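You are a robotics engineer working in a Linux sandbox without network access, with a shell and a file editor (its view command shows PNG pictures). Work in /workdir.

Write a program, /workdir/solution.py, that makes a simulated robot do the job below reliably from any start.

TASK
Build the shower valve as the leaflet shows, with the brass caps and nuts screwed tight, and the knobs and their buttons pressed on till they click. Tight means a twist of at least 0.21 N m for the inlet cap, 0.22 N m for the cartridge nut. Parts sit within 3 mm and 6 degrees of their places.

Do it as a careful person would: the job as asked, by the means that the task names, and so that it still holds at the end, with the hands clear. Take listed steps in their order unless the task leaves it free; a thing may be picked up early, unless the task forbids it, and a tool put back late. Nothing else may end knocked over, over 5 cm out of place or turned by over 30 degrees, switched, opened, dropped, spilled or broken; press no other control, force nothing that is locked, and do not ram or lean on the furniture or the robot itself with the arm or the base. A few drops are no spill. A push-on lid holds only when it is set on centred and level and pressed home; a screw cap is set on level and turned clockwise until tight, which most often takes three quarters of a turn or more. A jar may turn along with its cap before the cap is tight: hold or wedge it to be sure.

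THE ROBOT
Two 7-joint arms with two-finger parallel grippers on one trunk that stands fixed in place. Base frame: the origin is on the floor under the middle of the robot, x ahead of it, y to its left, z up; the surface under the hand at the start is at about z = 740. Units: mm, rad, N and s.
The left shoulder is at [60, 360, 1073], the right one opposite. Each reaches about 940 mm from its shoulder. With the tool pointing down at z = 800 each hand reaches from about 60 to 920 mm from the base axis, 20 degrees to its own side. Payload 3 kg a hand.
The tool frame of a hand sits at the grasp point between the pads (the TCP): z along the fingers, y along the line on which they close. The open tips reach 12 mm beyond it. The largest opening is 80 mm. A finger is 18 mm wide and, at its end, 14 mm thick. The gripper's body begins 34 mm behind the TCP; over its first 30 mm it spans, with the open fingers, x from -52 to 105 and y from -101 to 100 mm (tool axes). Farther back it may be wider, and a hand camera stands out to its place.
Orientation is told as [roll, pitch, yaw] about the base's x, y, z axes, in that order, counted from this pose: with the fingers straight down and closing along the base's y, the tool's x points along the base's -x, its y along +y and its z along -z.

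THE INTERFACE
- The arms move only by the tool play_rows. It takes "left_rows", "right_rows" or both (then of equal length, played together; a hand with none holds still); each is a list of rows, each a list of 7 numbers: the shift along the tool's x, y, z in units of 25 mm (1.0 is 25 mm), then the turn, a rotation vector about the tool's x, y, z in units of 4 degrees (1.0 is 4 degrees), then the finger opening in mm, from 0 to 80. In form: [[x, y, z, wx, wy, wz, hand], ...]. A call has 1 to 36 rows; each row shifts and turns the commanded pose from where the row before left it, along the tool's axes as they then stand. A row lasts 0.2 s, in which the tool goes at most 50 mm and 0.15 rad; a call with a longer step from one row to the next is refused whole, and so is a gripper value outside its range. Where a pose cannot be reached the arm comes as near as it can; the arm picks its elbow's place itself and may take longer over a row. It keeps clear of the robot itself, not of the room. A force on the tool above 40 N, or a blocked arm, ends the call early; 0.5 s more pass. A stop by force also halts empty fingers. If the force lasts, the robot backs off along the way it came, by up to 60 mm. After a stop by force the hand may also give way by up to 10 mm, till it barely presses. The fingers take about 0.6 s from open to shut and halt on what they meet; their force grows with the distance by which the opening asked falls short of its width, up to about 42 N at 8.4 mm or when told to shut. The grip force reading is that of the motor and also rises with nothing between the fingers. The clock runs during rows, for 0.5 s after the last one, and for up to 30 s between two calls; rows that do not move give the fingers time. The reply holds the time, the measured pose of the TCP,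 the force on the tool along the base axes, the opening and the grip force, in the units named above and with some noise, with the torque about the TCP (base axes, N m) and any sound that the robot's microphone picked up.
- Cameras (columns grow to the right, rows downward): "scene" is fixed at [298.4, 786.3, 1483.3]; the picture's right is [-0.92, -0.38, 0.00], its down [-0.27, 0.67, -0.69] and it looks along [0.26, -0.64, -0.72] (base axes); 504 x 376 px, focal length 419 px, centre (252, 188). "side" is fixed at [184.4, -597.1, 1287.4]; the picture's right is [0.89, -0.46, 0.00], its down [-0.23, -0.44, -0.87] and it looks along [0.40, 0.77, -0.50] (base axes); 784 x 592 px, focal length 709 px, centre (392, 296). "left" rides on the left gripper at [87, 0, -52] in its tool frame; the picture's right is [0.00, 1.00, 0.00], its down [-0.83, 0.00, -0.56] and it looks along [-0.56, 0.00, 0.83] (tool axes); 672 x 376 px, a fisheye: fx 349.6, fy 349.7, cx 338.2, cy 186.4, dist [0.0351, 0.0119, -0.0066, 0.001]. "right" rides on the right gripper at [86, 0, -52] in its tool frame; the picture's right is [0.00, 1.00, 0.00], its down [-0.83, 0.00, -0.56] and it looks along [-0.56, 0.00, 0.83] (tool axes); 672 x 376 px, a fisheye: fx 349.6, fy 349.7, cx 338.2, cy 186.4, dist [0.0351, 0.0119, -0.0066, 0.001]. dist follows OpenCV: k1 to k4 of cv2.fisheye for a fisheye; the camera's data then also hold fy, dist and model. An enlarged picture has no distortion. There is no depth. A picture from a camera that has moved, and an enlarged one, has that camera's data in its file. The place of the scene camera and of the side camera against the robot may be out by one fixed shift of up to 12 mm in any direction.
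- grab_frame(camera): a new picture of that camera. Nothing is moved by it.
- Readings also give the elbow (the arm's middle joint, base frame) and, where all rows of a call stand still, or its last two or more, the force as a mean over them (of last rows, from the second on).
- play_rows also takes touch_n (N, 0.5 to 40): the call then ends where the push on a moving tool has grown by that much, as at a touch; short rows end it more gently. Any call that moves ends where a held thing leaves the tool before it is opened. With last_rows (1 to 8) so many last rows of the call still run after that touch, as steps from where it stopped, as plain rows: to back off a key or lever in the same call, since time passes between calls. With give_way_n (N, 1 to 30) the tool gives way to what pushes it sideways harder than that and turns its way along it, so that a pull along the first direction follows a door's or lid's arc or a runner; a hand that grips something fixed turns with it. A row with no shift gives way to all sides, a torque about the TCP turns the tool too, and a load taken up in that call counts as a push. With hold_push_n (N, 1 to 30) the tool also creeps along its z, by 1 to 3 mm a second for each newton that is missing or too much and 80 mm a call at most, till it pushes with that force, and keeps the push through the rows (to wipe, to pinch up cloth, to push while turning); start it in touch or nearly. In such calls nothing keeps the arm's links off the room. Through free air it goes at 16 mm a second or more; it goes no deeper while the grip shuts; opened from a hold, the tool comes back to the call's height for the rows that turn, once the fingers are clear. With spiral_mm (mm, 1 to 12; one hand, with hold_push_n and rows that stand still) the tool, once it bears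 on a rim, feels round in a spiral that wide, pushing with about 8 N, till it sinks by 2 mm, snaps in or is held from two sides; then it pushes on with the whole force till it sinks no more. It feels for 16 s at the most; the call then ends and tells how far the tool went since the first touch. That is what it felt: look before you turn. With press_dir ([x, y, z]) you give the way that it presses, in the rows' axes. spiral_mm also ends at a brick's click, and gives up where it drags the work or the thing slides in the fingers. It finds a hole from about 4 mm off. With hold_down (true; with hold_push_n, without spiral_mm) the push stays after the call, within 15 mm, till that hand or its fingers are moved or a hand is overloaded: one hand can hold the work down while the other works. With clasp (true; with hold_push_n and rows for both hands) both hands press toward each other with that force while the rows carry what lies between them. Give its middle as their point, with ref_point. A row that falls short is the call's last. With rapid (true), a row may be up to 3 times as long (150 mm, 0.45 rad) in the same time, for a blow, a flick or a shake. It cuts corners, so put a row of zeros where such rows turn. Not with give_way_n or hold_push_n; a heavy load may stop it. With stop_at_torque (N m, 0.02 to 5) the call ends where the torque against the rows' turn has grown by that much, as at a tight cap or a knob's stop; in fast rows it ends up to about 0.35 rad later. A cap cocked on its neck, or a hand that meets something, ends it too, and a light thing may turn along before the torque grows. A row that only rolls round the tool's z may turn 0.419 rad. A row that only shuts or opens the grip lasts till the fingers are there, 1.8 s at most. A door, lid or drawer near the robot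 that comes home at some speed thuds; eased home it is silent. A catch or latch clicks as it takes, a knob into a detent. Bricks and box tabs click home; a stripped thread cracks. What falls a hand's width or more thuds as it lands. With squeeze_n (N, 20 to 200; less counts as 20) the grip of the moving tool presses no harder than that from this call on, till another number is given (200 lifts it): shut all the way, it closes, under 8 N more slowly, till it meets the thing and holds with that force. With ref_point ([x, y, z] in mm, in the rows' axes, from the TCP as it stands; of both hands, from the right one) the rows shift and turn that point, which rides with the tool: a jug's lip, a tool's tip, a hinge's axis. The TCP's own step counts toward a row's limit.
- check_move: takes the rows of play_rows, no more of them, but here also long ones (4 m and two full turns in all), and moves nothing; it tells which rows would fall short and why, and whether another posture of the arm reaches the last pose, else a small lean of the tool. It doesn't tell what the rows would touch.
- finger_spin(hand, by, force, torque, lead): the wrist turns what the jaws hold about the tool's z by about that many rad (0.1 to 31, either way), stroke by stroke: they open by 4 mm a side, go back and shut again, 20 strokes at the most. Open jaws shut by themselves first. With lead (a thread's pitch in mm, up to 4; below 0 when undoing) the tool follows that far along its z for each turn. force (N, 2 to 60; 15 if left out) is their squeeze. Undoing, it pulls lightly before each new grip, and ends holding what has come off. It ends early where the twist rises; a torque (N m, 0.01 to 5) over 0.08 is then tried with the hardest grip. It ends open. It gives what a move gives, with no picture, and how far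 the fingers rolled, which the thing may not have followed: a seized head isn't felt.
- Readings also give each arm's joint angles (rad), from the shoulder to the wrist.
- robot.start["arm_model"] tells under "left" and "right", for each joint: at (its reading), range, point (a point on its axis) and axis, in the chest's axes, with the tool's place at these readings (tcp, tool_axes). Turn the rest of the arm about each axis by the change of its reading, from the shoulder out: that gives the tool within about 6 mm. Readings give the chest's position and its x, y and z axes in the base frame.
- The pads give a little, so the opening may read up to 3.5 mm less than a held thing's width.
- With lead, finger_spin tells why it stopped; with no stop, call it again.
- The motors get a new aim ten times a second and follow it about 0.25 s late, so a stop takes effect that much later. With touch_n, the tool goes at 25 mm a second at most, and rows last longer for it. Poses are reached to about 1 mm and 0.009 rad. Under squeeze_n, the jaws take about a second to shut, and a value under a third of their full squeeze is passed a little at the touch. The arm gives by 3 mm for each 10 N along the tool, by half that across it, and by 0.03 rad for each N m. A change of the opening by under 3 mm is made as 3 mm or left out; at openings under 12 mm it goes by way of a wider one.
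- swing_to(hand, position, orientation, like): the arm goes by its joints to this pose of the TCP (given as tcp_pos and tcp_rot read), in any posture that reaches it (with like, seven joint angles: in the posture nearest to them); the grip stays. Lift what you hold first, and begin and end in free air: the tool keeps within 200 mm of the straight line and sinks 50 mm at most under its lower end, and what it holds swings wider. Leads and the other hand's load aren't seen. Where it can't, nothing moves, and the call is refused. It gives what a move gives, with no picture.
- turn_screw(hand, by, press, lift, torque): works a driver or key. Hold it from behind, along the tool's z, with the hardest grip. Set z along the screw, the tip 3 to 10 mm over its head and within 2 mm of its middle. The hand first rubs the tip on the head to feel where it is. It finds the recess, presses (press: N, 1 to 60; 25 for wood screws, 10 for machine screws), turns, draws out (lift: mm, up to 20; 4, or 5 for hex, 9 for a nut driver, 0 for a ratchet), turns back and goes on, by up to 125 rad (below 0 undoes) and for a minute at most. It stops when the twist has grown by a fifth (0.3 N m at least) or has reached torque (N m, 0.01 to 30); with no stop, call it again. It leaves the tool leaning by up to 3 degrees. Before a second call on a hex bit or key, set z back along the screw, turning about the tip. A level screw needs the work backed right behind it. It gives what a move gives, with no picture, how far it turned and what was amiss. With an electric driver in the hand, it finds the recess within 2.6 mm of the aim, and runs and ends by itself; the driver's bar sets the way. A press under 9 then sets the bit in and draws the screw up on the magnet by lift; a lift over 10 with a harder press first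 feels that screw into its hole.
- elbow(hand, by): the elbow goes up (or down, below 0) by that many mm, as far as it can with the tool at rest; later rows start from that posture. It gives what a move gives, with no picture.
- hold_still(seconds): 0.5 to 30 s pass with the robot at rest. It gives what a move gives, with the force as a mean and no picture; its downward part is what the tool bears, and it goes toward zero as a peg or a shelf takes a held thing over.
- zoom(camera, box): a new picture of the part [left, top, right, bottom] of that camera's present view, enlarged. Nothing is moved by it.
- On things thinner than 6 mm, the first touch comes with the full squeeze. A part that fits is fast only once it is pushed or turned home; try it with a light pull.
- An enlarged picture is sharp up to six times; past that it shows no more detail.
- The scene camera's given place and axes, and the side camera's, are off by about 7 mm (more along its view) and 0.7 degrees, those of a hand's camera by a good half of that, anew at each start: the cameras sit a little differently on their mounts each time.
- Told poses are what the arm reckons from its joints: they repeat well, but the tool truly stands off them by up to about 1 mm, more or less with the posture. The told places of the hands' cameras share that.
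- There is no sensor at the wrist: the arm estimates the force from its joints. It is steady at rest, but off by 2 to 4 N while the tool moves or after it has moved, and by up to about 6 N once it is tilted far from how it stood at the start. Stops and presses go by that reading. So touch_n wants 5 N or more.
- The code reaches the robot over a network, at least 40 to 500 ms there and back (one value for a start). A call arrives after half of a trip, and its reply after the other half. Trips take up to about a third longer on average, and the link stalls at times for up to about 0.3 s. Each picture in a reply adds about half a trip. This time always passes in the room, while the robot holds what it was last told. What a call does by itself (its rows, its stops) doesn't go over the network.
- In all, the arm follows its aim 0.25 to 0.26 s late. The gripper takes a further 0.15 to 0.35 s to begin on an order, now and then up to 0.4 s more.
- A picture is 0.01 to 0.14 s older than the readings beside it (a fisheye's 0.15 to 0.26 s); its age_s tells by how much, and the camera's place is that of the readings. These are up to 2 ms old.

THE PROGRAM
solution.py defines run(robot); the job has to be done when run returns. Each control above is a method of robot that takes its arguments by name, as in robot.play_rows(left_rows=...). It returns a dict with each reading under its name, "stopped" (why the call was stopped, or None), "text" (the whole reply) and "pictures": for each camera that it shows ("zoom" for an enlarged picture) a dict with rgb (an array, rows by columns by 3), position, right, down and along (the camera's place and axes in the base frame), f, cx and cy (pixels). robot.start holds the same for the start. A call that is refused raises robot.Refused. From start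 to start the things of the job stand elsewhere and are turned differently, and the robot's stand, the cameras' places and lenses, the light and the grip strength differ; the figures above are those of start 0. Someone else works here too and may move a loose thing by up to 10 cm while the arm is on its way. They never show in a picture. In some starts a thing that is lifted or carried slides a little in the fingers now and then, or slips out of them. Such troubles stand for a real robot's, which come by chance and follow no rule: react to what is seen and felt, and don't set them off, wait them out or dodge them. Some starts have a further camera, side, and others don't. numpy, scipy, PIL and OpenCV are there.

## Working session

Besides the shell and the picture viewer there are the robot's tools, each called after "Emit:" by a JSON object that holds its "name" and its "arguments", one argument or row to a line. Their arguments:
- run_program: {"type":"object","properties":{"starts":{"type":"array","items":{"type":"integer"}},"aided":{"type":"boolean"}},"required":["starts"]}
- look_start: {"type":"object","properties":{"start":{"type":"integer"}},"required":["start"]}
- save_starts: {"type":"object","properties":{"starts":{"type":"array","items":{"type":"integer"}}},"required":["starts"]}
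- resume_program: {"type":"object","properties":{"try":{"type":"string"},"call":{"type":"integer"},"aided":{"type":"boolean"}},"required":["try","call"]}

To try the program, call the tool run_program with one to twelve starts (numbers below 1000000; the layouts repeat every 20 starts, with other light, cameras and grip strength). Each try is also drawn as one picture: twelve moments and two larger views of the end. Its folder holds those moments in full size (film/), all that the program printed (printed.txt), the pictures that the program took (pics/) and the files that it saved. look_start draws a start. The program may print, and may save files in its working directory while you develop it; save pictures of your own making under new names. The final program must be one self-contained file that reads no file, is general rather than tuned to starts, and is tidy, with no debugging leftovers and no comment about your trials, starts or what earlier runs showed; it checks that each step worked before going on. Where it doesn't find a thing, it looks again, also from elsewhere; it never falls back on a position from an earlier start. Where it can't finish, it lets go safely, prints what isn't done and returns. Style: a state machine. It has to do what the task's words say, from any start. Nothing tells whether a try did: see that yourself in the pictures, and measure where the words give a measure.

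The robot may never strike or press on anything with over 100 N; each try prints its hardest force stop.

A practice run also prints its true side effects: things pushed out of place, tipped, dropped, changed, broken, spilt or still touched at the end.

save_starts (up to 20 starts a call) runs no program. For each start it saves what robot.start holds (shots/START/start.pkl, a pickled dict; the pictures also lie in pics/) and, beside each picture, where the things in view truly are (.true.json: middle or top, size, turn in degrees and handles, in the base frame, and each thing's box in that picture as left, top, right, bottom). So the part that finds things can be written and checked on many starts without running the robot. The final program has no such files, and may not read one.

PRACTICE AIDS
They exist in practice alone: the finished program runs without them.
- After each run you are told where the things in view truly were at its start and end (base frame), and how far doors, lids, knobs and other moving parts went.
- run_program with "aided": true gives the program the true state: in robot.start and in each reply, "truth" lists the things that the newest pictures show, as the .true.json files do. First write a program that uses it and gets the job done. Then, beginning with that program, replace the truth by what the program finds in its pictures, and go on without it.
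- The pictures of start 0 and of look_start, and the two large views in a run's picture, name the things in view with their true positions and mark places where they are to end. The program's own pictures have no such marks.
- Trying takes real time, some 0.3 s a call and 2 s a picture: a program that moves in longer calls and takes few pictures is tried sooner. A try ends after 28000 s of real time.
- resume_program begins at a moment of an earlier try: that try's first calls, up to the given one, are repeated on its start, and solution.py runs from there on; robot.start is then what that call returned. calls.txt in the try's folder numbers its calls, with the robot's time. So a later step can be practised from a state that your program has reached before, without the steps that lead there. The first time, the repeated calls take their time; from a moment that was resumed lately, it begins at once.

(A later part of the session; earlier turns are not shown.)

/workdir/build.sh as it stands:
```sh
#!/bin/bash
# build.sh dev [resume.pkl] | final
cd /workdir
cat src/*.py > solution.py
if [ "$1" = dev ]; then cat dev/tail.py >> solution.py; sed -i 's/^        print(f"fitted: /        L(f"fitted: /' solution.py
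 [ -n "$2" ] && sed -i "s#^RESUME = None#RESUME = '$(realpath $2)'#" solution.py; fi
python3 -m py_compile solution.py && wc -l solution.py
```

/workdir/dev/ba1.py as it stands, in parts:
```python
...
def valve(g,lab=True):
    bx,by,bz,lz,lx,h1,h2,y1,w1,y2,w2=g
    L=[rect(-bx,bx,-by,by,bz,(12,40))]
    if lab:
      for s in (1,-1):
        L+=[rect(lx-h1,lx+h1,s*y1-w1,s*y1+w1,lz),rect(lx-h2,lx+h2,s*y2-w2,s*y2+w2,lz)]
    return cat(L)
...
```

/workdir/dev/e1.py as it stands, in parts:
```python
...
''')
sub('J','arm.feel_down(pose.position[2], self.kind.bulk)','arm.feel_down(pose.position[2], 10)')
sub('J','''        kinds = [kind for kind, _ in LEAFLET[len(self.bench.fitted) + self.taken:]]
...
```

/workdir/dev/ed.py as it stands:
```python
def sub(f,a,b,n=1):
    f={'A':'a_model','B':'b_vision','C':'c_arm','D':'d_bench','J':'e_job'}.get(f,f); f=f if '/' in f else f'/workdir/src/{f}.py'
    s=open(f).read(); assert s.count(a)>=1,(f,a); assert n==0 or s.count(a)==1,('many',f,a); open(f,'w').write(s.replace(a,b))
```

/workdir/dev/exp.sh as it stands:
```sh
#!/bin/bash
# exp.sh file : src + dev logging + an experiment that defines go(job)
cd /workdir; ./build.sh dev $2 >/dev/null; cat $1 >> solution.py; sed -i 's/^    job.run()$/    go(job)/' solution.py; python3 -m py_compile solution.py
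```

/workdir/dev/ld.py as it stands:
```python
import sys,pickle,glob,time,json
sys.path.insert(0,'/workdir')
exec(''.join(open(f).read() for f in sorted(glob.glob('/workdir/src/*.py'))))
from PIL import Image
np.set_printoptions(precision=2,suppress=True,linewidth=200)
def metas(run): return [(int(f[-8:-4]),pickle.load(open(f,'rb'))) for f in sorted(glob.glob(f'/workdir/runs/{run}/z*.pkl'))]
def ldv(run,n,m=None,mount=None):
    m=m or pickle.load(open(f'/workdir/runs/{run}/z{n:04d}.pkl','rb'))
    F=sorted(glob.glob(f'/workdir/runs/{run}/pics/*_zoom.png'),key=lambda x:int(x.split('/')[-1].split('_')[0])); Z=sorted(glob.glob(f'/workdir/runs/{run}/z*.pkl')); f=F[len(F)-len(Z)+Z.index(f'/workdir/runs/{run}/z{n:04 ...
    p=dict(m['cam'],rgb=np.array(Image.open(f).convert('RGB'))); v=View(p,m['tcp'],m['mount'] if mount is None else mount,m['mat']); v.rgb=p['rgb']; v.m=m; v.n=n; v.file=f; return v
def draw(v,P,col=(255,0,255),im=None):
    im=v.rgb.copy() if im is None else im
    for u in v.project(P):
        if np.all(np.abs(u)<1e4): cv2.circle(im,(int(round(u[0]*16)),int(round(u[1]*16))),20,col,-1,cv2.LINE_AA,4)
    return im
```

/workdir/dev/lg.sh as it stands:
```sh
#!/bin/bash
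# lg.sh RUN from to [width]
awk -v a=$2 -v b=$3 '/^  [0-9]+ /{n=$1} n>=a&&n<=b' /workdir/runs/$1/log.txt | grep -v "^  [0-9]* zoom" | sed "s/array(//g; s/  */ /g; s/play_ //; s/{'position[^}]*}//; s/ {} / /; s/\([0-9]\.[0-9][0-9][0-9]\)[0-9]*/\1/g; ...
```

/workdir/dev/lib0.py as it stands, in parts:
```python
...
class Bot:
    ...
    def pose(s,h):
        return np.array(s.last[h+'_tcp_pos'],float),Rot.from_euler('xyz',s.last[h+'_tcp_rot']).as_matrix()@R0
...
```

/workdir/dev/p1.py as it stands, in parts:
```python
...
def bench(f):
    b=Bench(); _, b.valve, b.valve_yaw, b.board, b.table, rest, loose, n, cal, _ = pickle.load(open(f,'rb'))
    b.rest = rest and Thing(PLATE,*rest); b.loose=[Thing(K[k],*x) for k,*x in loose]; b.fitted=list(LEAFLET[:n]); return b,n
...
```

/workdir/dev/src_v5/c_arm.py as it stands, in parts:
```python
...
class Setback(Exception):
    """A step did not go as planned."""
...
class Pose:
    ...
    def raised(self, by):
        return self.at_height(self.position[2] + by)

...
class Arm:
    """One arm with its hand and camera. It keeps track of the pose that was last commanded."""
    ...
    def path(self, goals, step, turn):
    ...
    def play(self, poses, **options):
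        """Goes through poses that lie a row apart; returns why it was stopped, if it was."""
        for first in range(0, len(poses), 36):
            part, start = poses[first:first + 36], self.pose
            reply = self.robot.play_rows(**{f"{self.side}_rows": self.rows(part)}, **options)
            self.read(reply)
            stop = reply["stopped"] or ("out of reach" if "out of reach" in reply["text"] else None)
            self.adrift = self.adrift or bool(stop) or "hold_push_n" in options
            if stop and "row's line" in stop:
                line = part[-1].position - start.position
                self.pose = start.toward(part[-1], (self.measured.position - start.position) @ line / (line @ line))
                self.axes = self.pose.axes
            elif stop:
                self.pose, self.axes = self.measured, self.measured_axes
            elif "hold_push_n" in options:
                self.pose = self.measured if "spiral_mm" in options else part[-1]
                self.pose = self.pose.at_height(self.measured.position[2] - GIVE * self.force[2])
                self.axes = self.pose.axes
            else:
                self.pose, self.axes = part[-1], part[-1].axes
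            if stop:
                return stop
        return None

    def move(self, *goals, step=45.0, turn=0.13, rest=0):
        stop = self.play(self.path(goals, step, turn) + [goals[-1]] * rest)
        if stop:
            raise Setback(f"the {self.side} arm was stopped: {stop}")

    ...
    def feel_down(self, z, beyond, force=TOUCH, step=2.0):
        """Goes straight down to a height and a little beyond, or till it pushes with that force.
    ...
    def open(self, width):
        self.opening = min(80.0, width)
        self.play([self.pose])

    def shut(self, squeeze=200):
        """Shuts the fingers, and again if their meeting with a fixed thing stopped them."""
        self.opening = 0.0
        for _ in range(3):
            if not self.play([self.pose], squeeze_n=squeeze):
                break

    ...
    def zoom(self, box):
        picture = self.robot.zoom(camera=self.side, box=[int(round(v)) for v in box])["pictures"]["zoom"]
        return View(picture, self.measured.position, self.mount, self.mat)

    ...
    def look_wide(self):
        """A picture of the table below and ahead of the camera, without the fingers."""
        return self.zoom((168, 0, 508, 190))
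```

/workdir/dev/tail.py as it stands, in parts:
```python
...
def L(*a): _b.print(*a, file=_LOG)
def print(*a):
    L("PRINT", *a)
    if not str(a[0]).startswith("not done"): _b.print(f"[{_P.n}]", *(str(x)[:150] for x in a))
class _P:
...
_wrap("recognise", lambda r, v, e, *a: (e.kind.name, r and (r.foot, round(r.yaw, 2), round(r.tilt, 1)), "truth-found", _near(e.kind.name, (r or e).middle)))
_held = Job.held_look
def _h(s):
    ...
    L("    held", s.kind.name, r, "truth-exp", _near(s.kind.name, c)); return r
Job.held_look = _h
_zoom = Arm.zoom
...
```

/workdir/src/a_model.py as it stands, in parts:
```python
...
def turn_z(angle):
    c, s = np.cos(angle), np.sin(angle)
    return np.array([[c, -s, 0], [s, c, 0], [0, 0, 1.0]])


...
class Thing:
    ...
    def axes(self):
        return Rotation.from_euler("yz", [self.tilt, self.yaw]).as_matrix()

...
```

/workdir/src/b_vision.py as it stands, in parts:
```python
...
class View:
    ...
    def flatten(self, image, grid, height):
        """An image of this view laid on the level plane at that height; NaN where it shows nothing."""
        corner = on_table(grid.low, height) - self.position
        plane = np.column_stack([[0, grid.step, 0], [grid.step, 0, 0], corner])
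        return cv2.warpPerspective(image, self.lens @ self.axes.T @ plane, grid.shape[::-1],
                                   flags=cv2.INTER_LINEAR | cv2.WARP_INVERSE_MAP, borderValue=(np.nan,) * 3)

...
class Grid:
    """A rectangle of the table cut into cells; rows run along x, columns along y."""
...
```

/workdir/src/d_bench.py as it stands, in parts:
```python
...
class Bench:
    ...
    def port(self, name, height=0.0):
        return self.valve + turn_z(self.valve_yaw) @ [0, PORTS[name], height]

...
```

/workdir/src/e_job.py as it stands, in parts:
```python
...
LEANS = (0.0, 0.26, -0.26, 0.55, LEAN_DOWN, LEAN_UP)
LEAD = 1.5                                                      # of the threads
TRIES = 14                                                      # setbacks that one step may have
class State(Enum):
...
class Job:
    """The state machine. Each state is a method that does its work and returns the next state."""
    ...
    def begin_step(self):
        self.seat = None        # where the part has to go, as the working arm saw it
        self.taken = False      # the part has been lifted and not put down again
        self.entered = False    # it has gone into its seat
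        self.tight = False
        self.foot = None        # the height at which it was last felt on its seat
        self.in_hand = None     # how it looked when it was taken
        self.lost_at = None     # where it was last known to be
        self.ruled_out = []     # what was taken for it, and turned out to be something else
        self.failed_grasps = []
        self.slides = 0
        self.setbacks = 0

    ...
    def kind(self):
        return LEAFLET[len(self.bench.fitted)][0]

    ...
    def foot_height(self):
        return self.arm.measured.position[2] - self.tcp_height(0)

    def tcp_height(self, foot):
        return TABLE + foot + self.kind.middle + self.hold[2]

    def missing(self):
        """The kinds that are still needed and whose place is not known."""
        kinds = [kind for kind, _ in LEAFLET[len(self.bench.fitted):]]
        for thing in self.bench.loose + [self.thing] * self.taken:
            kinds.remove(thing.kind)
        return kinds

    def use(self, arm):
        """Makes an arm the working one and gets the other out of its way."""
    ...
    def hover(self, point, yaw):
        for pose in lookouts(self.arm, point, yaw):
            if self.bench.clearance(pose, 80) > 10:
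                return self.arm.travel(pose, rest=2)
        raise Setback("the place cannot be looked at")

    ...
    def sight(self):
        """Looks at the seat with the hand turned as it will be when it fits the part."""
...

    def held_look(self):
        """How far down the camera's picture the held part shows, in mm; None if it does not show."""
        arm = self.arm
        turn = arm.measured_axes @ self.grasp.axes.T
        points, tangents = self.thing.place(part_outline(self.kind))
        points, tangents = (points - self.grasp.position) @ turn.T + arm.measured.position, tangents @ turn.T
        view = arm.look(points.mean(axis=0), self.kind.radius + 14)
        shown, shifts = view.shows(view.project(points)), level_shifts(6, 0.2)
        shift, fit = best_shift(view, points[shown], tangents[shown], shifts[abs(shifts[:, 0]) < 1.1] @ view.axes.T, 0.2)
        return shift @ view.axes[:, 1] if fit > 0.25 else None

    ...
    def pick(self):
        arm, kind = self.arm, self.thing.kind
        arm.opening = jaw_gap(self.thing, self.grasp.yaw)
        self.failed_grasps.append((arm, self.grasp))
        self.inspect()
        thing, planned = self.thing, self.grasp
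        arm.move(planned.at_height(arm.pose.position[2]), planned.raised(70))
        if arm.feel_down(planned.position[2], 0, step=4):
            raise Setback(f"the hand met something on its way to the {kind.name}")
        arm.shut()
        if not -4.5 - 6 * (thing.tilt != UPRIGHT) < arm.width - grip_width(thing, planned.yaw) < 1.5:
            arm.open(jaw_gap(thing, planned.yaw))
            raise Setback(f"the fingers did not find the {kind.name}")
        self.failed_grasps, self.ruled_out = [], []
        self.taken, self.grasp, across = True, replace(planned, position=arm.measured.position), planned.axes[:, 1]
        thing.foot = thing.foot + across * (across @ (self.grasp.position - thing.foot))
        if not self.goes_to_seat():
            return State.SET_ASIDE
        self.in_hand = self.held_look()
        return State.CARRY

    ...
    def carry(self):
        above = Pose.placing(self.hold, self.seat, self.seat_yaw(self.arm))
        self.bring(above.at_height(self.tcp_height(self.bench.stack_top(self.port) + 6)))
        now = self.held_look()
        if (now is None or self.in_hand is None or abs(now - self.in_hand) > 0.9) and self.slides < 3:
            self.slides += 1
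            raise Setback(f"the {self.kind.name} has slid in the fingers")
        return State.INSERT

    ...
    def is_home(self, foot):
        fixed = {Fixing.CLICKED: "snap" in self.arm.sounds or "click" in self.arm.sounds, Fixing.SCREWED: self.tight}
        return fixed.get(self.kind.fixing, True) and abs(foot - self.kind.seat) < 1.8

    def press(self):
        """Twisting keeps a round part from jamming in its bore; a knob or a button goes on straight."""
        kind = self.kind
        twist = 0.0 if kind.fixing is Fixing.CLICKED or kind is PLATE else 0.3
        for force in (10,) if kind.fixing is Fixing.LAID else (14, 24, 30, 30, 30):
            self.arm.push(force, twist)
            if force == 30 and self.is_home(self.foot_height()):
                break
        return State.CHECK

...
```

```bash
cd /workdir && dev/lg.sh 045_start54 447 480 230
```

```text
 447 swing r n=0  p=[579.8,36.0,915.0] r=[0.0,-0.002,1.572] F=[-0.2,0.0,-0.4] Tz=0.14 w=0.0 g=19.3 q=[0.6,0.5,0.0,1.8,-0.0,0.9,-0.9] 
PRINT fitted: thermostat cartridge on TEMP
CHOOSE 7 call 447
 448 r n=17 p=[369.3,-529.8,1049.7] r=[-0.003,-0.001,0.003] F=[-0.7,0.8,0.1] Tz=0.05 w=0.0 g=19.0 q=[-0.1,-0.6,-0.4,2.7,-0.3,1.1,-0.3] 
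 449 swing r n=0  p=[370.7,-529.7,1050.3] r=[-0.003,-0.001,0.003] F=[0.7,0.5,-0.6] Tz=0.16 w=0.0 g=20.1 q=[-0.5,-0.6,-0.0,2.7,-0.0,1.0,-0.5] 
 flow cartridge left [426. 346. 740.] yaw -1.57 pitch 0.00 gap 49 cpu 0.4
SIGHT 7 call 450
 451 l n=19 p=[576.3,-77.6,911.9] r=[-0.004,0.003,-1.576] F=[-0.4,0.6,0.1] Tz=0.13 w=79.7 g=0.1 q=[0.3,0.6,0.5,1.7,-0.4,0.9,-0.7] 
 452 swing l n=0  p=[580.0,-77.0,915.0] r=[-0.004,0.002,-1.569] F=[-1.2,-0.8,0.5] Tz=0.03 w=79.7 g=0.0 q=[0.7,0.6,0.0,1.7,-0.0,0.9,-0.9] 
 match [0.05 0.2 0. ] 0.916
PICK 7 call 453
 454 l n=14 p=[425.6,305.2,905.0] r=[-0.002,0.002,-1.569] F=[-0.9,-1.0,-0.4] Tz=0.13 w=31.9 g=0.0 q=[0.3,-0.2,-0.2,2.8,-0.1,0.5,-1.4] 
 recognise flow cartridge ([426.64,346.37,740. ]),np.float64(0.03),0.0) truth-found None
 456 l n=3 p=[425.9,346.8,850.4] r=[-0.002,0.004,-1.545] F=[0.1,1.3,2.9] Tz=0.2 w=31.9 g=0.0 q=[0.3,-0.0,-0.3,2.8,-0.0,0.3,-1.5] 
 457 l n=18 {touch_n: 8.0} p=[425.8,346.9,780.7] r=[-0.002,0.004,-1.545] F=[0.9,-1.0,0.6] Tz=0.11 w=31.9 g=0.0 q=[0.2,0.2,-0.1,2.8,0.3,0.1,-1.7] 
 458 l n=1 {squeeze_n: 200} p=[425.7,346.8,780.9] r=[-0.002,0.004,-1.545] F=[0.9,-1.1,0.8] Tz=0.12 w=16.8 g=25.3 q=[0.2,0.2,-0.1,2.8,0.3,0.1,-1.7] 
 held flow cartridge 0.400 truth-exp None
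CARRY 7 call 459
 460 l n=31 p=[580.5,-33.1,843.3] r=[0.0,0.002,-1.564] F=[-1.4,2.2,2.7] Tz=0.18 w=8.2 g=25.2 q=[0.8,0.6,-0.1,1.8,0.1,0.7,-1.0] 
 held flow cartridge 0.600 truth-exp None
INSERT 7 call 461
 462 l n=17 {touch_n: 8.0} p=[580.9,-34.8,829.9] r=[0.0,-0.002,-1.566] F=[-0.7,0.2,0.7] Tz=0.17 w=8.2 g=24.8 q=[0.8,0.6,-0.1,1.8,0.1,0.7,-1.0] row 11 (left hand): TOUCH 
 463 l n=10 {touch_n: 8.0} p=[580.6,-34.5,829.6] r=[0.0,-0.002,-1.564] F=[1.0,-1.0,-1.6] Tz=0.12 w=8.2 g=25.4 q=[0.8,0.6,-0.1,1.8,0.1,0.7,-1.0] row 4 (left hand): TOUCH 
PRESS 7 call 463
 464 l n=17 {hold_push_n: 14} p=[581.4,-37.9,808.3] r=[0.001,0.002,-1.574] F=[-0.2,-5.7,13.0] Tz=0.03 w=7.9 g=24.9 q=[0.7,0.7,-0.1,1.8,0.1,0.7,-1.0] 
 465 l n=17 {hold_push_n: 24} p=[584.2,-37.4,808.5] r=[-0.002,-0.002,-1.346] F=[-3.7,2.2,5.7] Tz=0.17 w=0.0 g=19.3 q=[0.8,0.7,-0.1,1.8,0.1,0.7,-0.8] row 4 (left hand): the held thing left the tool 
 466 l n=17 {hold_push_n: 30} p=[586.0,-39.5,808.3] r=[0.012,-0.016,-1.358] F=[-0.1,1.5,29.8] Tz=-0.11 w=0.0 g=19.5 q=[0.8,0.7,-0.1,1.8,0.1,0.7,-0.8] 
 467 l n=17 {hold_push_n: 30} p=[587.1,-40.7,808.4] r=[0.014,-0.018,-1.358] F=[-0.2,0.8,29.8] Tz=-0.14 w=0.0 g=19.6 q=[0.7,0.7,-0.1,1.8,0.1,0.7,-0.8] 
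 468 l n=17 {hold_push_n: 30} p=[587.3,-41.1,808.4] r=[0.014,-0.021,-1.354] F=[2.3,-1.5,29.2] Tz=-0.13 w=0.0 g=19.6 q=[0.7,0.7,-0.1,1.8,0.1,0.6,-0.8] 
CHECK 7 call 468
 469 l n=1 p=[586.9,-40.7,808.4] r=[0.014,-0.016,-1.342] F=[8.9,-6.1,14.4] Tz=0.17 w=0.0 g=19.8 q=[0.7,0.7,-0.1,1.8,0.1,0.7,-0.7] 
 470 l n=1 p=[585.0,-39.0,808.2] r=[0.01,-0.011,-1.342] F=[6.1,-6.4,6.0] Tz=0.14 w=0.0 g=19.6 q=[0.7,0.7,-0.1,1.8,0.1,0.7,-0.7] 
 471 l n=1 p=[585.0,-38.8,808.4] r=[0.009,-0.011,-1.34] F=[1.4,0.0,-2.0] Tz=0.03 w=26.9 g=0.0 q=[0.7,0.7,-0.1,1.8,0.1,0.7,-0.7] 
 472 l n=4 p=[582.4,-36.6,855.4] r=[0.002,-0.005,-1.34] F=[-0.6,-1.3,-1.5] Tz=0.02 w=26.9 g=0.0 q=[0.7,0.6,-0.1,1.8,0.1,0.7,-0.7] 
 473 l n=1 p=[579.4,-35.4,855.9] r=[0.002,-0.005,-1.34] F=[1.2,-0.5,1.0] Tz=0.09 w=26.9 g=0.0 q=[0.7,0.6,-0.1,1.8,0.1,0.7,-0.7] 
 474 l n=1 p=[579.4,-35.4,855.8] r=[0.007,0.002,-1.34] F=[1.2,-0.2,1.6] Tz=0.08 w=0.0 g=19.4 q=[0.7,0.6,-0.1,1.8,0.1,0.7,-0.7] 
 475 l n=11 {touch_n: 8.0} p=[579.4,-35.4,835.7] r=[0.007,0.002,-1.34] F=[-0.5,0.8,1.0] Tz=0.27 w=0.0 g=19.2 q=[0.7,0.6,-0.1,1.8,0.1,0.7,-0.7] 
 476 l n=3 p=[579.1,-35.4,911.6] r=[0.009,0.0,-1.34] F=[-0.5,-0.7,-0.3] Tz=0.02 w=0.0 g=19.6 q=[0.7,0.5,-0.1,1.8,0.0,0.8,-0.7] 
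 477 swing l n=0  p=[580.0,-35.6,915.3] r=[-0.002,0.004,-1.347] F=[0.8,-1.0,0.0] Tz=0.02 w=0.0 g=20.0 q=[0.7,0.5,-0.0,1.8,0.0,0.9,-0.7] 
PRINT CHECK: the flow cartridge is not on its seat
RECOVER 7 call 477
 478 l n=1 p=[580.0,-35.5,914.9] r=[-0.002,0.004,-1.347] F=[0.7,-1.4,0.9] Tz=0.02 w=0.0 g=19.7 q=[0.7,0.5,-0.0,1.8,0.0,0.9,-0.7] 
CHOOSE 7 call 478
SEARCH_NEAR 7 call 478
 480 l n=16 p=[449.8,-35.5,1060.2] r=[-0.002,-0.002,0.0] F=[-0.3,-1.2,-0.6] Tz=0.07 w=0.0 g=19.8 q=[0.9,0.0,-0.1,2.1,0.0,1.0,0.8] 
```

```bash
cd /workdir && dev/lg.sh 045_start55 374 412 230
```

```text
 374 swing l n=0  p=[579.8,63.6,915.3] r=[-0.002,0.0,-1.567] F=[-1.8,2.6,0.8] Tz=-0.06 w=0.0 g=32.2 q=[0.6,0.3,-0.0,2.0,0.0,0.8,-1.1] 
PRINT fitted: flow cartridge on FLOW
CHOOSE 8 call 374
 cartridge nut left [442.8 81.2 740. ] yaw 0.79 pitch 0.00 gap 16 cpu 0.9
SIGHT 8 call 375
 376 l n=27 p=[590.8,176.2,928.5] r=[0.002,0.002,1.305] F=[-0.4,0.1,1.8] Tz=-0.05 w=79.7 g=0.2 q=[0.8,0.3,-0.5,2.2,0.2,0.8,1.5] 
 377 swing l n=0  p=[590.8,176.1,928.4] r=[0.0,-0.002,1.304] F=[-1.7,0.9,0.3] Tz=-0.11 w=79.7 g=0.0 q=[0.3,0.2,-0.0,2.2,-0.0,0.7,1.6] 
 match [-0.29 -0.49 0. ] 0.792
PICK 8 call 378
 379 l n=9 p=[472.1,110.3,891.2] r=[-0.003,0.004,0.785] F=[-0.1,1.5,0.7] Tz=0.06 w=51.8 g=0.0 q=[0.4,0.1,0.1,2.5,-0.0,0.6,1.3] 
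 recognise cartridge nut ([442.49,81.47,740. ]),np.float64(0.0),0.0) truth-found None
 381 l n=3 p=[442.0,81.2,830.7] r=[-0.003,0.002,0.785] F=[-0.1,2.1,1.0] Tz=-0.13 w=51.8 g=0.1 q=[0.5,0.3,0.1,2.5,-0.1,0.4,1.5] 
 382 l n=18 {touch_n: 8.0} p=[442.5,81.7,759.8] r=[-0.003,0.003,0.787] F=[-0.5,1.4,2.2] Tz=-0.03 w=51.8 g=0.0 q=[0.5,0.5,0.1,2.4,-0.1,0.2,1.5] 
 383 l n=1 {squeeze_n: 200} p=[442.5,81.6,759.9] r=[-0.003,0.003,0.787] F=[-0.6,1.2,2.0] Tz=-0.04 w=36.9 g=41.7 q=[0.5,0.5,0.1,2.4,-0.1,0.2,1.5] 
 held cartridge nut 0.200 truth-exp None
CARRY 8 call 384
 385 l n=18 p=[575.4,137.3,865.7] r=[0.007,0.0,1.304] F=[-0.6,1.6,-0.5] Tz=-0.04 w=5.9 g=0.0 q=[0.5,0.4,-0.0,2.2,0.0,0.6,1.7] row 15 (left hand): the held thing left the tool 
PRINT CARRY: the left arm was stopped: stopped in row 15 (left hand): the held thing left the tool; the commanded pose is now the measured one
RECOVER 8 call 385
SET_ASIDE 8 call 385
 387 l n=17 p=[722.1,35.7,776.5] r=[0.0,0.004,1.257] F=[0.2,1.7,1.5] Tz=-0.01 w=0.0 g=32.7 q=[0.5,1.0,-0.0,1.3,0.0,0.8,1.7] [heard: thud,thud]
 388 l n=13 {touch_n: 8.0} p=[721.8,35.8,752.1] r=[0.0,0.002,1.257] F=[-2.4,2.2,5.7] Tz=-0.09 w=0.0 g=32.3 q=[0.5,1.0,-0.0,1.3,0.0,0.8,1.7] 
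 389 l n=1 p=[721.7,35.9,752.2] r=[0.0,0.004,1.257] F=[-0.9,1.5,2.1] Tz=-0.11 w=55.5 g=0.2 q=[0.5,1.0,-0.0,1.3,0.0,0.8,1.7] 
 390 l n=7 p=[721.8,35.7,914.8] r=[0.0,0.002,1.257] F=[-1.5,1.3,-1.0] Tz=-0.08 w=55.5 g=0.0 q=[0.5,0.8,-0.0,1.4,0.0,1.0,1.7] 
 391 swing l n=0  p=[721.9,35.6,915.1] r=[0.0,0.004,1.257] F=[-0.8,1.6,-0.6] Tz=-0.1 w=55.5 g=0.0 q=[0.5,0.8,-0.0,1.4,0.0,1.0,1.7] 
CHOOSE 8 call 391
 cartridge nut left [722. 36. 740.] yaw 0.99 pitch 0.00 gap 14 cpu 0.7
SIGHT 8 call 392
 393 l n=9 p=[591.1,175.9,929.1] r=[0.002,-0.005,1.304] F=[-0.6,0.3,1.2] Tz=-0.07 w=80.0 g=0.0 q=[0.4,0.2,-0.1,2.2,0.0,0.8,1.6] 
 match [-0.39 -0.28 0. ] 0.810
PICK 8 call 394
 395 l n=9 p=[744.6,70.2,891.5] r=[0.002,0.004,0.995] F=[-0.8,1.4,1.1] Tz=-0.13 w=52.1 g=0.0 q=[0.4,0.8,0.0,1.3,-0.0,1.0,1.4] 
 recognise cartridge nut None truth-found None
PRINT PICK: the cartridge nut is not where it was
RECOVER 8 call 396
 397 l n=1 p=[744.3,70.6,914.2] r=[0.002,0.004,0.995] F=[-1.0,0.7,0.2] Tz=-0.04 w=52.1 g=0.1 q=[0.4,0.8,0.0,1.3,-0.0,1.1,1.4] 
CHOOSE 8 call 397
SEARCH_NEAR 8 call 397
 399 l n=13 p=[592.0,35.6,1060.1] r=[0.002,-0.002,-0.003] F=[0.3,1.2,1.6] Tz=-0.13 w=52.1 g=0.0 q=[0.4,0.2,0.2,1.8,-0.1,1.1,0.6] 
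 402 l n=7 p=[681.9,96.3,1060.1] r=[0.0,-0.003,-0.003] F=[-1.3,0.3,1.1] Tz=-0.06 w=52.1 g=0.0 q=[0.3,0.4,0.1,1.5,-0.1,1.2,0.4] 
 405 l n=7 p=[750.2,36.3,1060.4] r=[0.002,-0.002,-0.003] F=[0.1,2.1,0.2] Tz=-0.01 w=52.1 g=0.1 q=[0.4,0.8,0.1,0.9,-0.1,1.4,0.5] 
 408 l n=7 p=[681.8,-24.5,1060.0] r=[0.002,0.0,0.0] F=[0.2,2.6,1.5] Tz=-0.09 w=52.1 g=0.1 q=[0.4,0.6,0.2,1.2,-0.1,1.3,0.6] 
 loose [(trim plat,[714.,300.])),(cartridge,[410.,328.])),(chrome sl,[529.,425.])),(black kno,[468.,195.])),(stop ring,[484.,-46.])),(chrome sl,[778.,-41.])),(chrome kn,[708.,120.])),(red knob ,[616.,-88.])),(blue knob,[806.,273.]
CHOOSE 8 call 409
SEARCH_ALL 8 call 409
 411 l n=21 p=[290.6,539.3,1060.0] r=[0.002,0.0,-0.002] F=[-1.0,0.7,0.6] Tz=0.01 w=52.1 g=0.0 q=[-0.2,-0.9,-0.4,2.8,-0.3,1.2,-0.4] 
 412 swing l n=0  p=[290.2,540.2,1059.9] r=[0.002,0.0,-0.002] F=[-1.3,1.0,2.1] Tz=0.03 w=52.1 g=0.0 q=[-0.7,-0.8,-0.0,2.8,-0.0,1.2,-0.7] 
```

```bash
cd /workdir && for d in runs/0[2-4]*; do grep -q "practice drop\|dropped" $d/log.txt 2>/dev/null && continue; grep -H "left the tool\|has slid" $d/log.txt 2>/dev/null | grep -v "PRINT.*left the tool" | sed 's/runs.//; s/.log.txt//; s/ r=\[[^]]*\] F=\[[^]]*\] Tz=[-0-9.]*//; s/q=\[[^]]*\]//; s/the held thing left the tool/LEFT/; s/  */ /g' | cut -c1-150; done
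```

```text
023_start1: 289 t=444.1 play_ r n=17 {'stop_at_torque': 0.25} p=[480.6, -98.0, 802.6] w=33.7 g=0.0 q7=-2.604 stopped in row 2 (right hand): LEFT; the 
025_start1:PRINT ALIGN: the inlet cap has slid in the fingers
025_start1:PRINT ALIGN: the trim plate has slid in the fingers
025_start2:PRINT ALIGN: the trim plate has slid in the fingers
025_start2:PRINT ALIGN: the trim plate has slid in the fingers
025_start2:PRINT ALIGN: the trim plate has slid in the fingers
030_start7: 450 t=899.0 play_ l n=15 {} p=[492.1, 444.9, 912.9] w=0.0 g=21.6 q7=0.841 row 4 (left hand): LEFT 
030_start7: 470 t=927.8 play_ l n=16 {} p=[513.8, 288.0, 921.4] w=0.0 g=23.6 q7=1.234 row 9 (left hand): LEFT ['heard: thud']
030_start8: 486 t=1011.6 play_ l n=9 {} p=[477.7, 15.5, 835.3] w=0.0 g=25.3 q7=1.826 row 8 (left hand): LEFT ['heard: thud']
030_start8:PRINT ALIGN: the cartridge nut has slid in the fingers
030_start8:PRINT ALIGN: the cartridge nut has slid in the fingers
030_start8:PRINT ALIGN: the cartridge nut has slid in the fingers
038_start8:PRINT CARRY: the gauze strainer has slid in the fingers
038_start8: 234 t=384.2 play_ r n=16 {} p=[500.1, 144.2, 822.7] w=0.0 g=26.9 row 7 (right hand): LEFT 
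038_start8: 576 t=1039.4 play_ r n=13 {} p=[657.3, -90.0, 838.0] w=0.0 g=29.3 row 4 (right hand): LEFT 
041_start44:PRINT CARRY: the thermostat cartridge has slid in the fingers
041_start44:PRINT CARRY: the flow cartridge has slid in the fingers
041_start45:PRINT CARRY: the flow cartridge has slid in the fingers
041_start46:PRINT CARRY: the check valve has slid in the fingers
041_start46:PRINT CARRY: the check valve has slid in the fingers
041_start46:PRINT CARRY: the check valve has slid in the fingers
041_start46:PRINT CARRY: the check valve has slid in the fingers
041_start46:PRINT CARRY: the check valve has slid in the fingers
041_start46:PRINT CARRY: the check valve has slid in the fingers
041_start46:PRINT CARRY: the check valve has slid in the fingers
041_start46:PRINT CARRY: the check valve has slid in the fingers
041_start46:PRINT CARRY: the check valve has slid in the fingers
041_start46:PRINT CARRY: the check valve has slid in the fingers
041_start46:PRINT CARRY: the check valve has slid in the fingers
041_start46:PRINT CARRY: the check valve has slid in the fingers
041_start46:PRINT CARRY: the check valve has slid in the fingers
041_start46:PRINT CARRY: the check valve has slid in the fingers
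041_start46:PRINT CARRY: the check valve has slid in the fingers
042_start48: 605 t=1103.3 play_ r n=22 {} p=[449.1, 48.1, 788.1] w=0.0 g=14.8 row 9 (right hand): LEFT 
042_start49: 229 t=390.2 play_ r n=22 {} p=[570.1, -154.8, 807.7] w=0.0 g=30.6 row 17 (right hand): LEFT 
042_start49:PRINT CARRY: the chrome sleeve has slid in the fingers
045_start54:PRINT CARRY: the inlet cap has slid in the fingers
045_start54: 314 t=601.2 play_ r n=14 {} p=[616.0, -109.4, 838.6] w=0.0 g=18.3 row 7 (right hand): LEFT 
045_start54: 465 t=949.0 play_ l n=17 {'hold_push_n': 24} p=[584.2, -37.4, 808.5] w=0.0 g=19.3 row 4 (left hand): LEFT 
045_start55: 385 t=700.2 play_ l n=18 {} p=[575.4, 137.3, 865.7] w=5.9 g=0.0 row 15 (left hand): LEFT 
045_start57: 180 t=311.7 play_ l n=25 {} p=[426.4, 11.2, 802.4] w=0.0 g=34.2 row 15 (left hand): LEFT 
045_start57: 412 t=781.7 play_ r n=33 {} p=[557.8, -3.4, 797.9] w=0.0 g=33.3 row 24 (right hand): LEFT 
045_start58:PRINT CARRY: the check valve has slid in the fingers
045_start58: 373 t=711.4 play_ l n=24 {} p=[654.2, 185.4, 774.6] w=4.0 g=0.0 row 5 (left hand): LEFT 
045_start58:PRINT CARRY: the black knob has slid in the fingers
045_start59:PRINT CARRY: the gauze strainer has slid in the fingers
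045_start59:PRINT CARRY: the chrome sleeve has slid in the fingers
```

View /workdir/runs/045_start55/film.png

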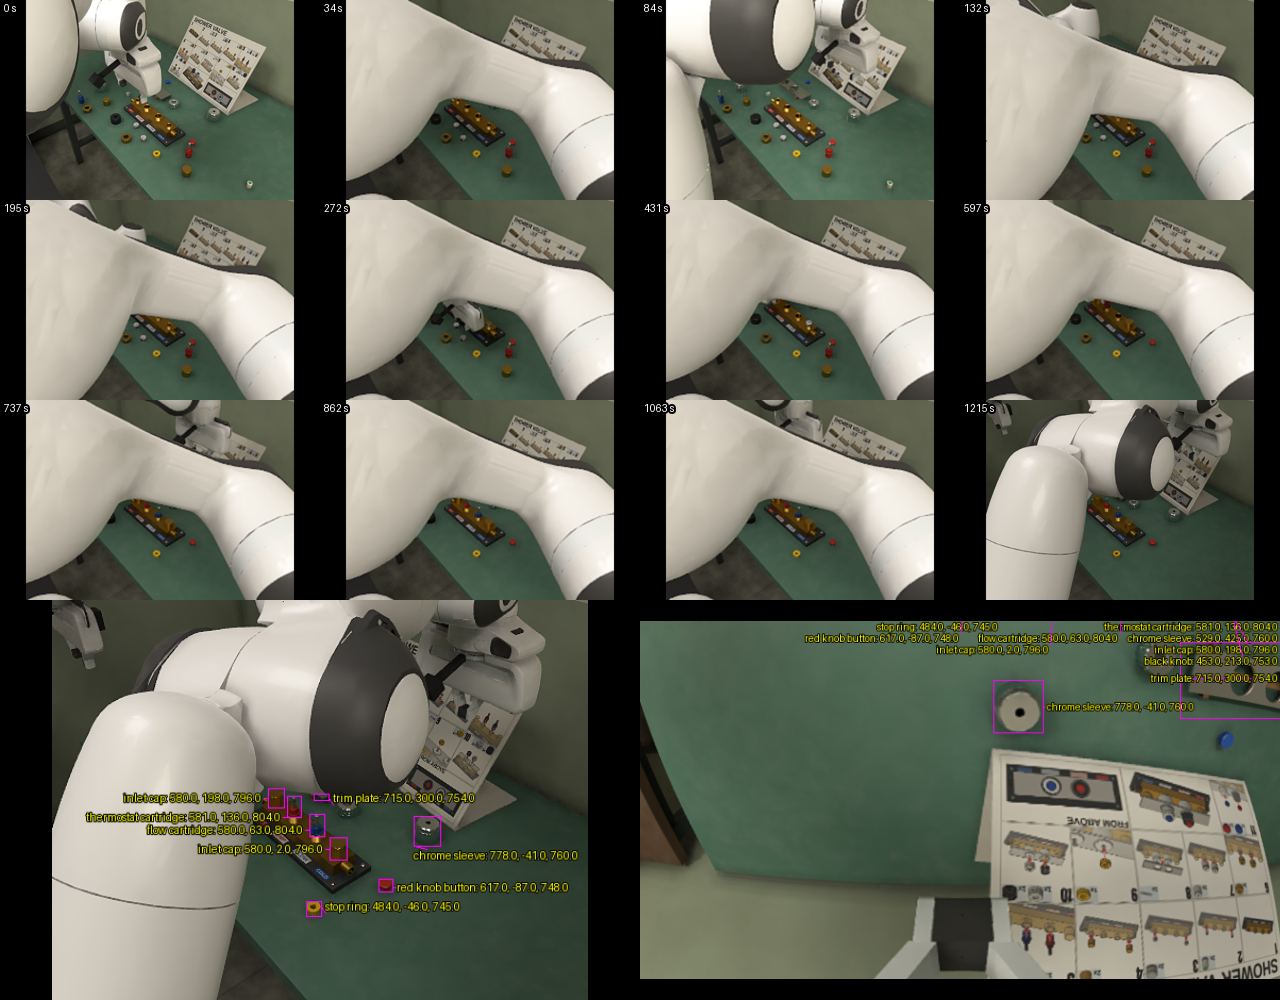

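```bash
cd /workdir/dev && cat > r2.py <<'E'
from ld import *
# before/after held pictures of slides
rows=[]
for run,n in [('045_start54',312),('045_start54',461),('045_start58',165),('045_start58',757),('045_start59',208),('045_start59',597),('042_start49',None)]:
    if n is None: continue
    M=metas(run); i=[k for k,_ in M].index(n)
    a,b=ldv(run,*M[i-1]),ldv(run,*M[i])
    rows.append(np.vstack([cv2.resize(a.rgb,(250,250)),cv2.resize(b.rgb,(250,250))]))
Image.fromarray(np.hstack(rows)).save('o.png')
E
python3 r2.py; cd ..; for x in "045_start54 308 313" "045_start58 161 166" "045_start58 753 758" "045_start59 204 209" "045_start59 593 598"; do dev/lg.sh $x 150 | grep "held\|squeeze\| n=[0-9]* p" | sed 's/ r=.*w=/ w=/; s/q=.*//' | head -5; echo; done
```

```text
 309 r n=1 {squeeze_n: 200} p=[450.9,-149.2,762.1] w=30.7 g=24.9 
 held inlet cap 0.400 truth-exp None
 311 r n=13 p=[579.2,-98.4,834.8] w=27.8 g=23.7 
 held inlet cap -5.999 truth-exp None

 162 r n=1 {squeeze_n: 200} p=[491.1,118.9,763.0] w=15.0 g=23.9 
 held check valve 0.600 truth-exp None
 164 r n=26 p=[629.9,-146.7,825.3] w=15.0 g=23.7 
 held check valve -0.999 truth-exp None

 754 l n=1 {squeeze_n: 200} p=[566.9,305.4,762.3] w=41.0 g=23.9 
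 held black knob 5.258e-15 truth-exp None
 756 l n=27 p=[630.3,-15.8,864.4] w=40.5 g=24.1 
 held black knob -2.799 truth-exp None

 205 r n=1 {squeeze_n: 200} p=[367.3,-108.3,754.9] w=20.7 g=32.3 
 held gauze strainer 5.387e-15 truth-exp None
 207 r n=19 p=[530.9,-148.2,821.6] w=20.5 g=32.1 
 held gauze strainer -1.399 truth-exp None

 594 r n=1 {squeeze_n: 200} p=[429.5,148.7,771.3] w=49.2 g=31.8 
 held chrome sleeve 0.400 truth-exp None
 596 r n=18 p=[531.8,-12.0,876.1] w=42.4 g=31.2 
 held chrome sleeve None truth-exp None
```

View /workdir/dev/o.png

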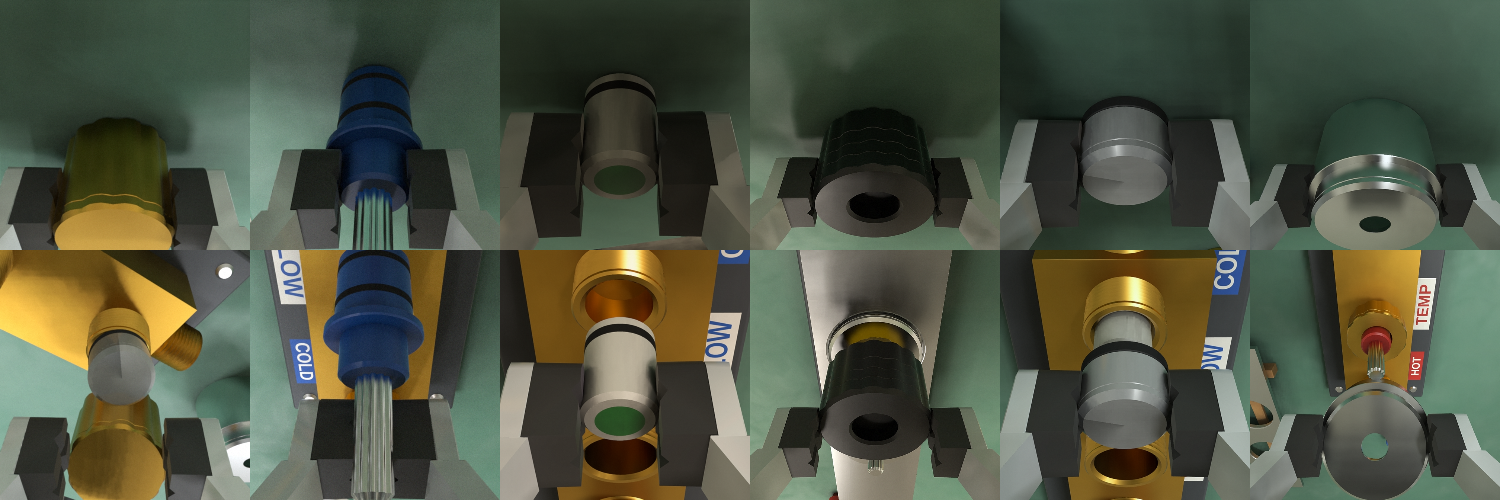

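```bash
cd /workdir/dev && cat > r3.py <<'E'
from p1 import *
ims=[]
for run in ['045_start54','045_start55','045_start56','045_start57','045_start58','045_start59']:
    f=sorted(glob.glob(f'/workdir/runs/{run}/s0*.pkl'))[0]; b,n=bench(f); T=b.table[0]
    print(run,b.valve[:2].round(),'mat x',T[:,0].min(),T[:,0].max(),'y',T[:,1].min(),T[:,1].max(),'board',b.board[0].round(),b.board[1].round(2),round(float(b.board[2])))
    if run in('045_start55','045_start57'):
        V=[ldv(run,n,m) for n,m in metas(run) if m['state']=='survey']; g=Grid((100,-800),(1100,800),2.0)
        F=np.array([v.flatten(v.rgb.astype(np.float32),g,0) for v in V]); ims.append(np.nan_to_num(np.nanmedian(F,axis=0))[::-1,::-1].astype(np.uint8))
Image.fromarray(np.hstack(ims)).save('o.png')
E
python3 r3.py 2>&1 | grep -v Warn
```

```text
  F=np.array([v.flatten(v.rgb.astype(np.float32),g,0) for v in V]); ims.append(np.nan_to_num(np.nanmedian(F,axis=0))[::-1,::-1].astype(np.uint8))
045_start54 [580.   0.] mat x 358.0 974.0 y -692.0 736.0 board [ 849. -135.] [0.98 0.19] 245
045_start55 [580. 100.] mat x 386.0 974.0 y -664.0 736.0 board [861. 140.] [ 1.   -0.07] 235
045_start56 [630. 100.] mat x 190.0 974.0 y -636.0 736.0 board [872.  90.] [1. 0.] 229
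045_start57 [480.  50.] mat x 190.0 974.0 y -636.0 736.0 board [731.  33.] [1.   0.04] 233
045_start58 [630. -50.] mat x 414.0 974.0 y -720.0 736.0 board [ 862. -175.] [ 1. -0.] 229
045_start59 [531. -50.] mat x 330.0 974.0 y -720.0 652.0 board [791.  84.] [1.   0.07] 237
```

View /workdir/dev/o.png

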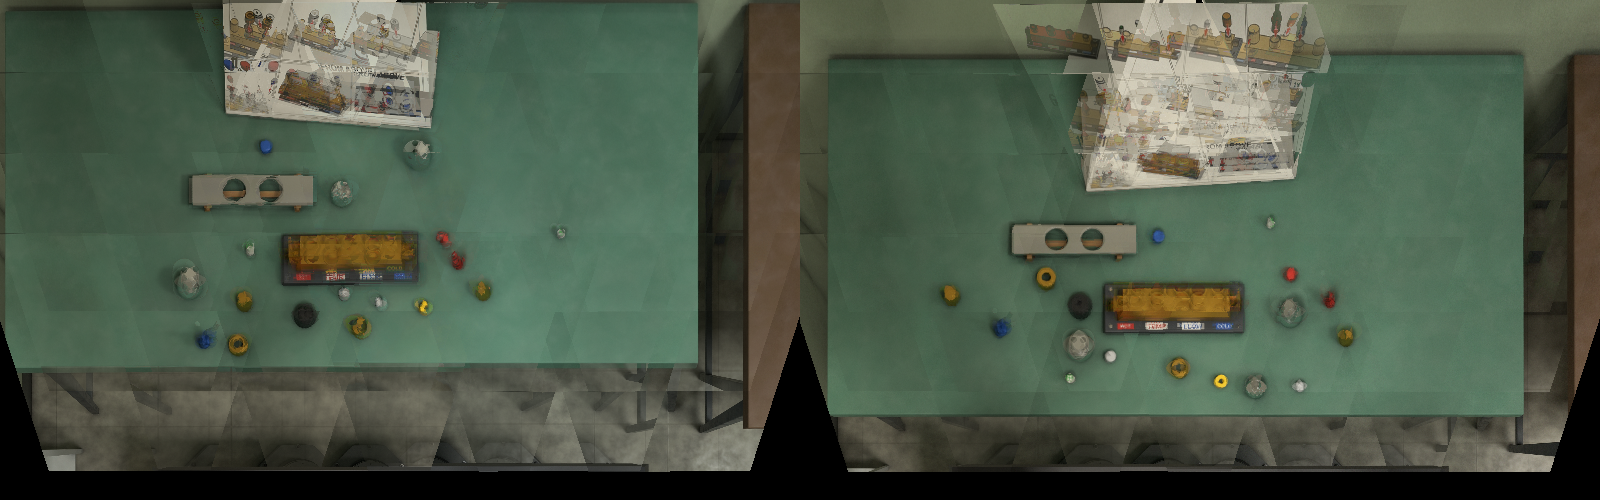

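```bash
cd /workdir/dev && cat > e2.py <<'E'
from ed import sub
# a part that has left the hand
sub('C','''            if stop and "row's line" in stop:''','''            if stop and "left the tool" in stop:
                self.width = 0.0
            if stop and "row's line" in stop:''')
sub('J','''        self.in_hand = None     # how it looked when it was taken
''','''        self.in_hand = None     # the grip's width and the part's place in the picture when it was taken
''')
sub('J','''        self.in_hand = self.held_look()
''','''        self.in_hand = self.held_state()
''')
sub('J','''    def held_look(self):
        """How far down the camera's picture the held part shows, in mm; None if it does not show."""''','''    def held_state(self):
        """The width of the grip and how far down the camera's picture the held part shows, in mm; NaN if it does not."""''')
sub('J','''        return shift @ view.axes[:, 1] if fit > 0.25 else None''','''        return np.array([arm.width, shift @ view.axes[:, 1] if fit > 0.25 else np.nan])''')
sub('J','''        now = self.held_look()
        if (now is None or self.in_hand is None or abs(now - self.in_hand) > 0.9) and self.slides < 3:
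            self.slides += 1
''','''        steady = np.abs(self.held_state() - self.in_hand) < (1.5, 0.9)
        if not steady[0] or not steady[1] and self.slides < 3:
            self.slides, self.grasp = self.slides + 1, self.grasp.raised(SAG)
''')
sub('J','arm.feel_down(pose.position[2], 10)','arm.feel_down(pose.position[2], SAG + 8)')
sub('J','''LEAD = 1.5 ''','''SAG = 15.0                                                      # how much lower a part may hang once it has slid
LEAD = 1.5 ''')
sub('J','''            if force == 30 and self.is_home(self.foot_height()):''','''            if not self.holding or force == 30 and self.is_home(self.foot_height()):''')
sub('/workdir/dev/tail.py','_held = Job.held_look','_held = Job.held_state')
sub('/workdir/dev/tail.py','Job.held_look = _h','Job.held_state = _h')
E
python3 e2.py; cat > x6.py <<'E'

def overview(s):
    a = s.arm; a.opening = 80.0
    s.hover(s.bench.port(s.port, 160) + [0, 55 * a.sign, 0], s.bench.valve_yaw - a.sign * np.pi / 2)
    return a.look_wide()

def go(job):
    """The whole job, but the hand lets go of parts on the move."""
    import random
    rnd = random.Random(int(sum(_P.job.arm.robot.start["right_tcp_pos"]) * 10) + SEED); count = {}; carry = Job.carry; sight = Job.sight; back = {}
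    def sighting(s):
        n = len(s.bench.fitted)
        if n not in back: overview(s); back[n] = (s.arm, _P.n)
        return sight(s)
    def dropping_carry(s):
        n = len(s.bench.fitted)
        if count.get(n, 0) >= REPEAT or n not in STEPS: return carry(s)
        count[n] = count.get(n, 0) + 1; a = s.arm
        def dropping(*goals, step, turn, rest):
            poses = a.path(goals, step, turn); N = len(poses)
            k = max(2, N - 1 - rnd.randint(1, 6)) if rnd.random() < 0.7 else rnd.randint(2, max(2, N - 8))
            if N > 33: a.play(poses[:N - 33]); poses = poses[N - 33:]; k = max(0, k - (N - 33))
            rows = a.rows; w = a.width + 9
            a.rows = lambda p: [r[:6] + [w if i >= k else 0.0] for i, r in enumerate(rows(p))]
            try: a.play((poses + [poses[-1]] * 3)[:k + 3])
            finally: del a.rows
            a.open(w); a.play([a.pose.raised(40)]); a.shut(); at = poses[k]; a.robot.hold_still(seconds=4)
            _P.drop = f"{s.kind.name[:14]:14} {s.port:4} row {len(poses) - k}/{N} at {((at.position - s.seat) @ turn_z(s.bench.valve_yaw))[:2].round()} foot {at.position[2] - s.tcp_height(0):.0f}"
            _P.drop_at = at.position; s.setbacks = 0; raise Setback("practice drop")
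        a.move = dropping
        try: return carry(s)
        finally: del a.move
    near = Job.search_near
    def searching(s):
        if not getattr(_P, "drop", None): return near(s)
        others = [t.foot for t in s.bench.loose if t.kind is s.kind] + [s.bench.port(p) for k, p in s.bench.fitted if k is s.kind]; seen = {}; zoom = Arm.zoom
        def z(a, box):
            v = zoom(a, box)
            for t in _P.truth:
                if t["name"] == s.kind.name and all(np.hypot(*(np.array(t["centre"]) - o)[:2]) > 8 for o in others): seen["t"] = t
            return v
        Arm.zoom = z
        try:
            r = near(s); lost = s.kind in s.missing()
            if lost: s.use(back[len(s.bench.fitted)][0]); overview(s)
        finally: Arm.zoom = zoom
        t = seen.get("t")
        L("    DROP", _P.drop, "->", t and ((np.array(t["centre"]) - s.bench.port(s.port)).round(), "moved", (np.array(t["centre"]) - _P.drop_at)[:2].round(), "tilt", t["tilt"]), f"LOST back {back[len(s.bench.fitted)][1]} now {_P.n}" if lost else ""); _P.drop = None
        if lost and t and abs(t["centre"][0] - s.bench.valve[0]) < 70 and abs(t["centre"][1] - s.bench.valve[1]) < 160: return State.FINISH
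        return r
    whole = Job.search_all
    def all_(s):
        r = whole(s)
        if s.kind in s.missing(): L("    DROP gone"); s.bench.fitted.append((s.kind, s.port)); s.begin_step(); return State.CHOOSE
        return r
    Job.carry, Job.sight, Job.search_near, Job.search_all = dropping_carry, sighting, searching, all_
    global print
    def print(*a): L("PRINT", *a)
    Job.run(job)
SEED, REPEAT, STEPS = 0, 1, (0, 1, 2, 3, 4, 5, 6, 7, 8, 9, 10, 11, 13, 14, 16)
E
cd .. && dev/exp.sh dev/x6.py
```

```text
(no output)
```

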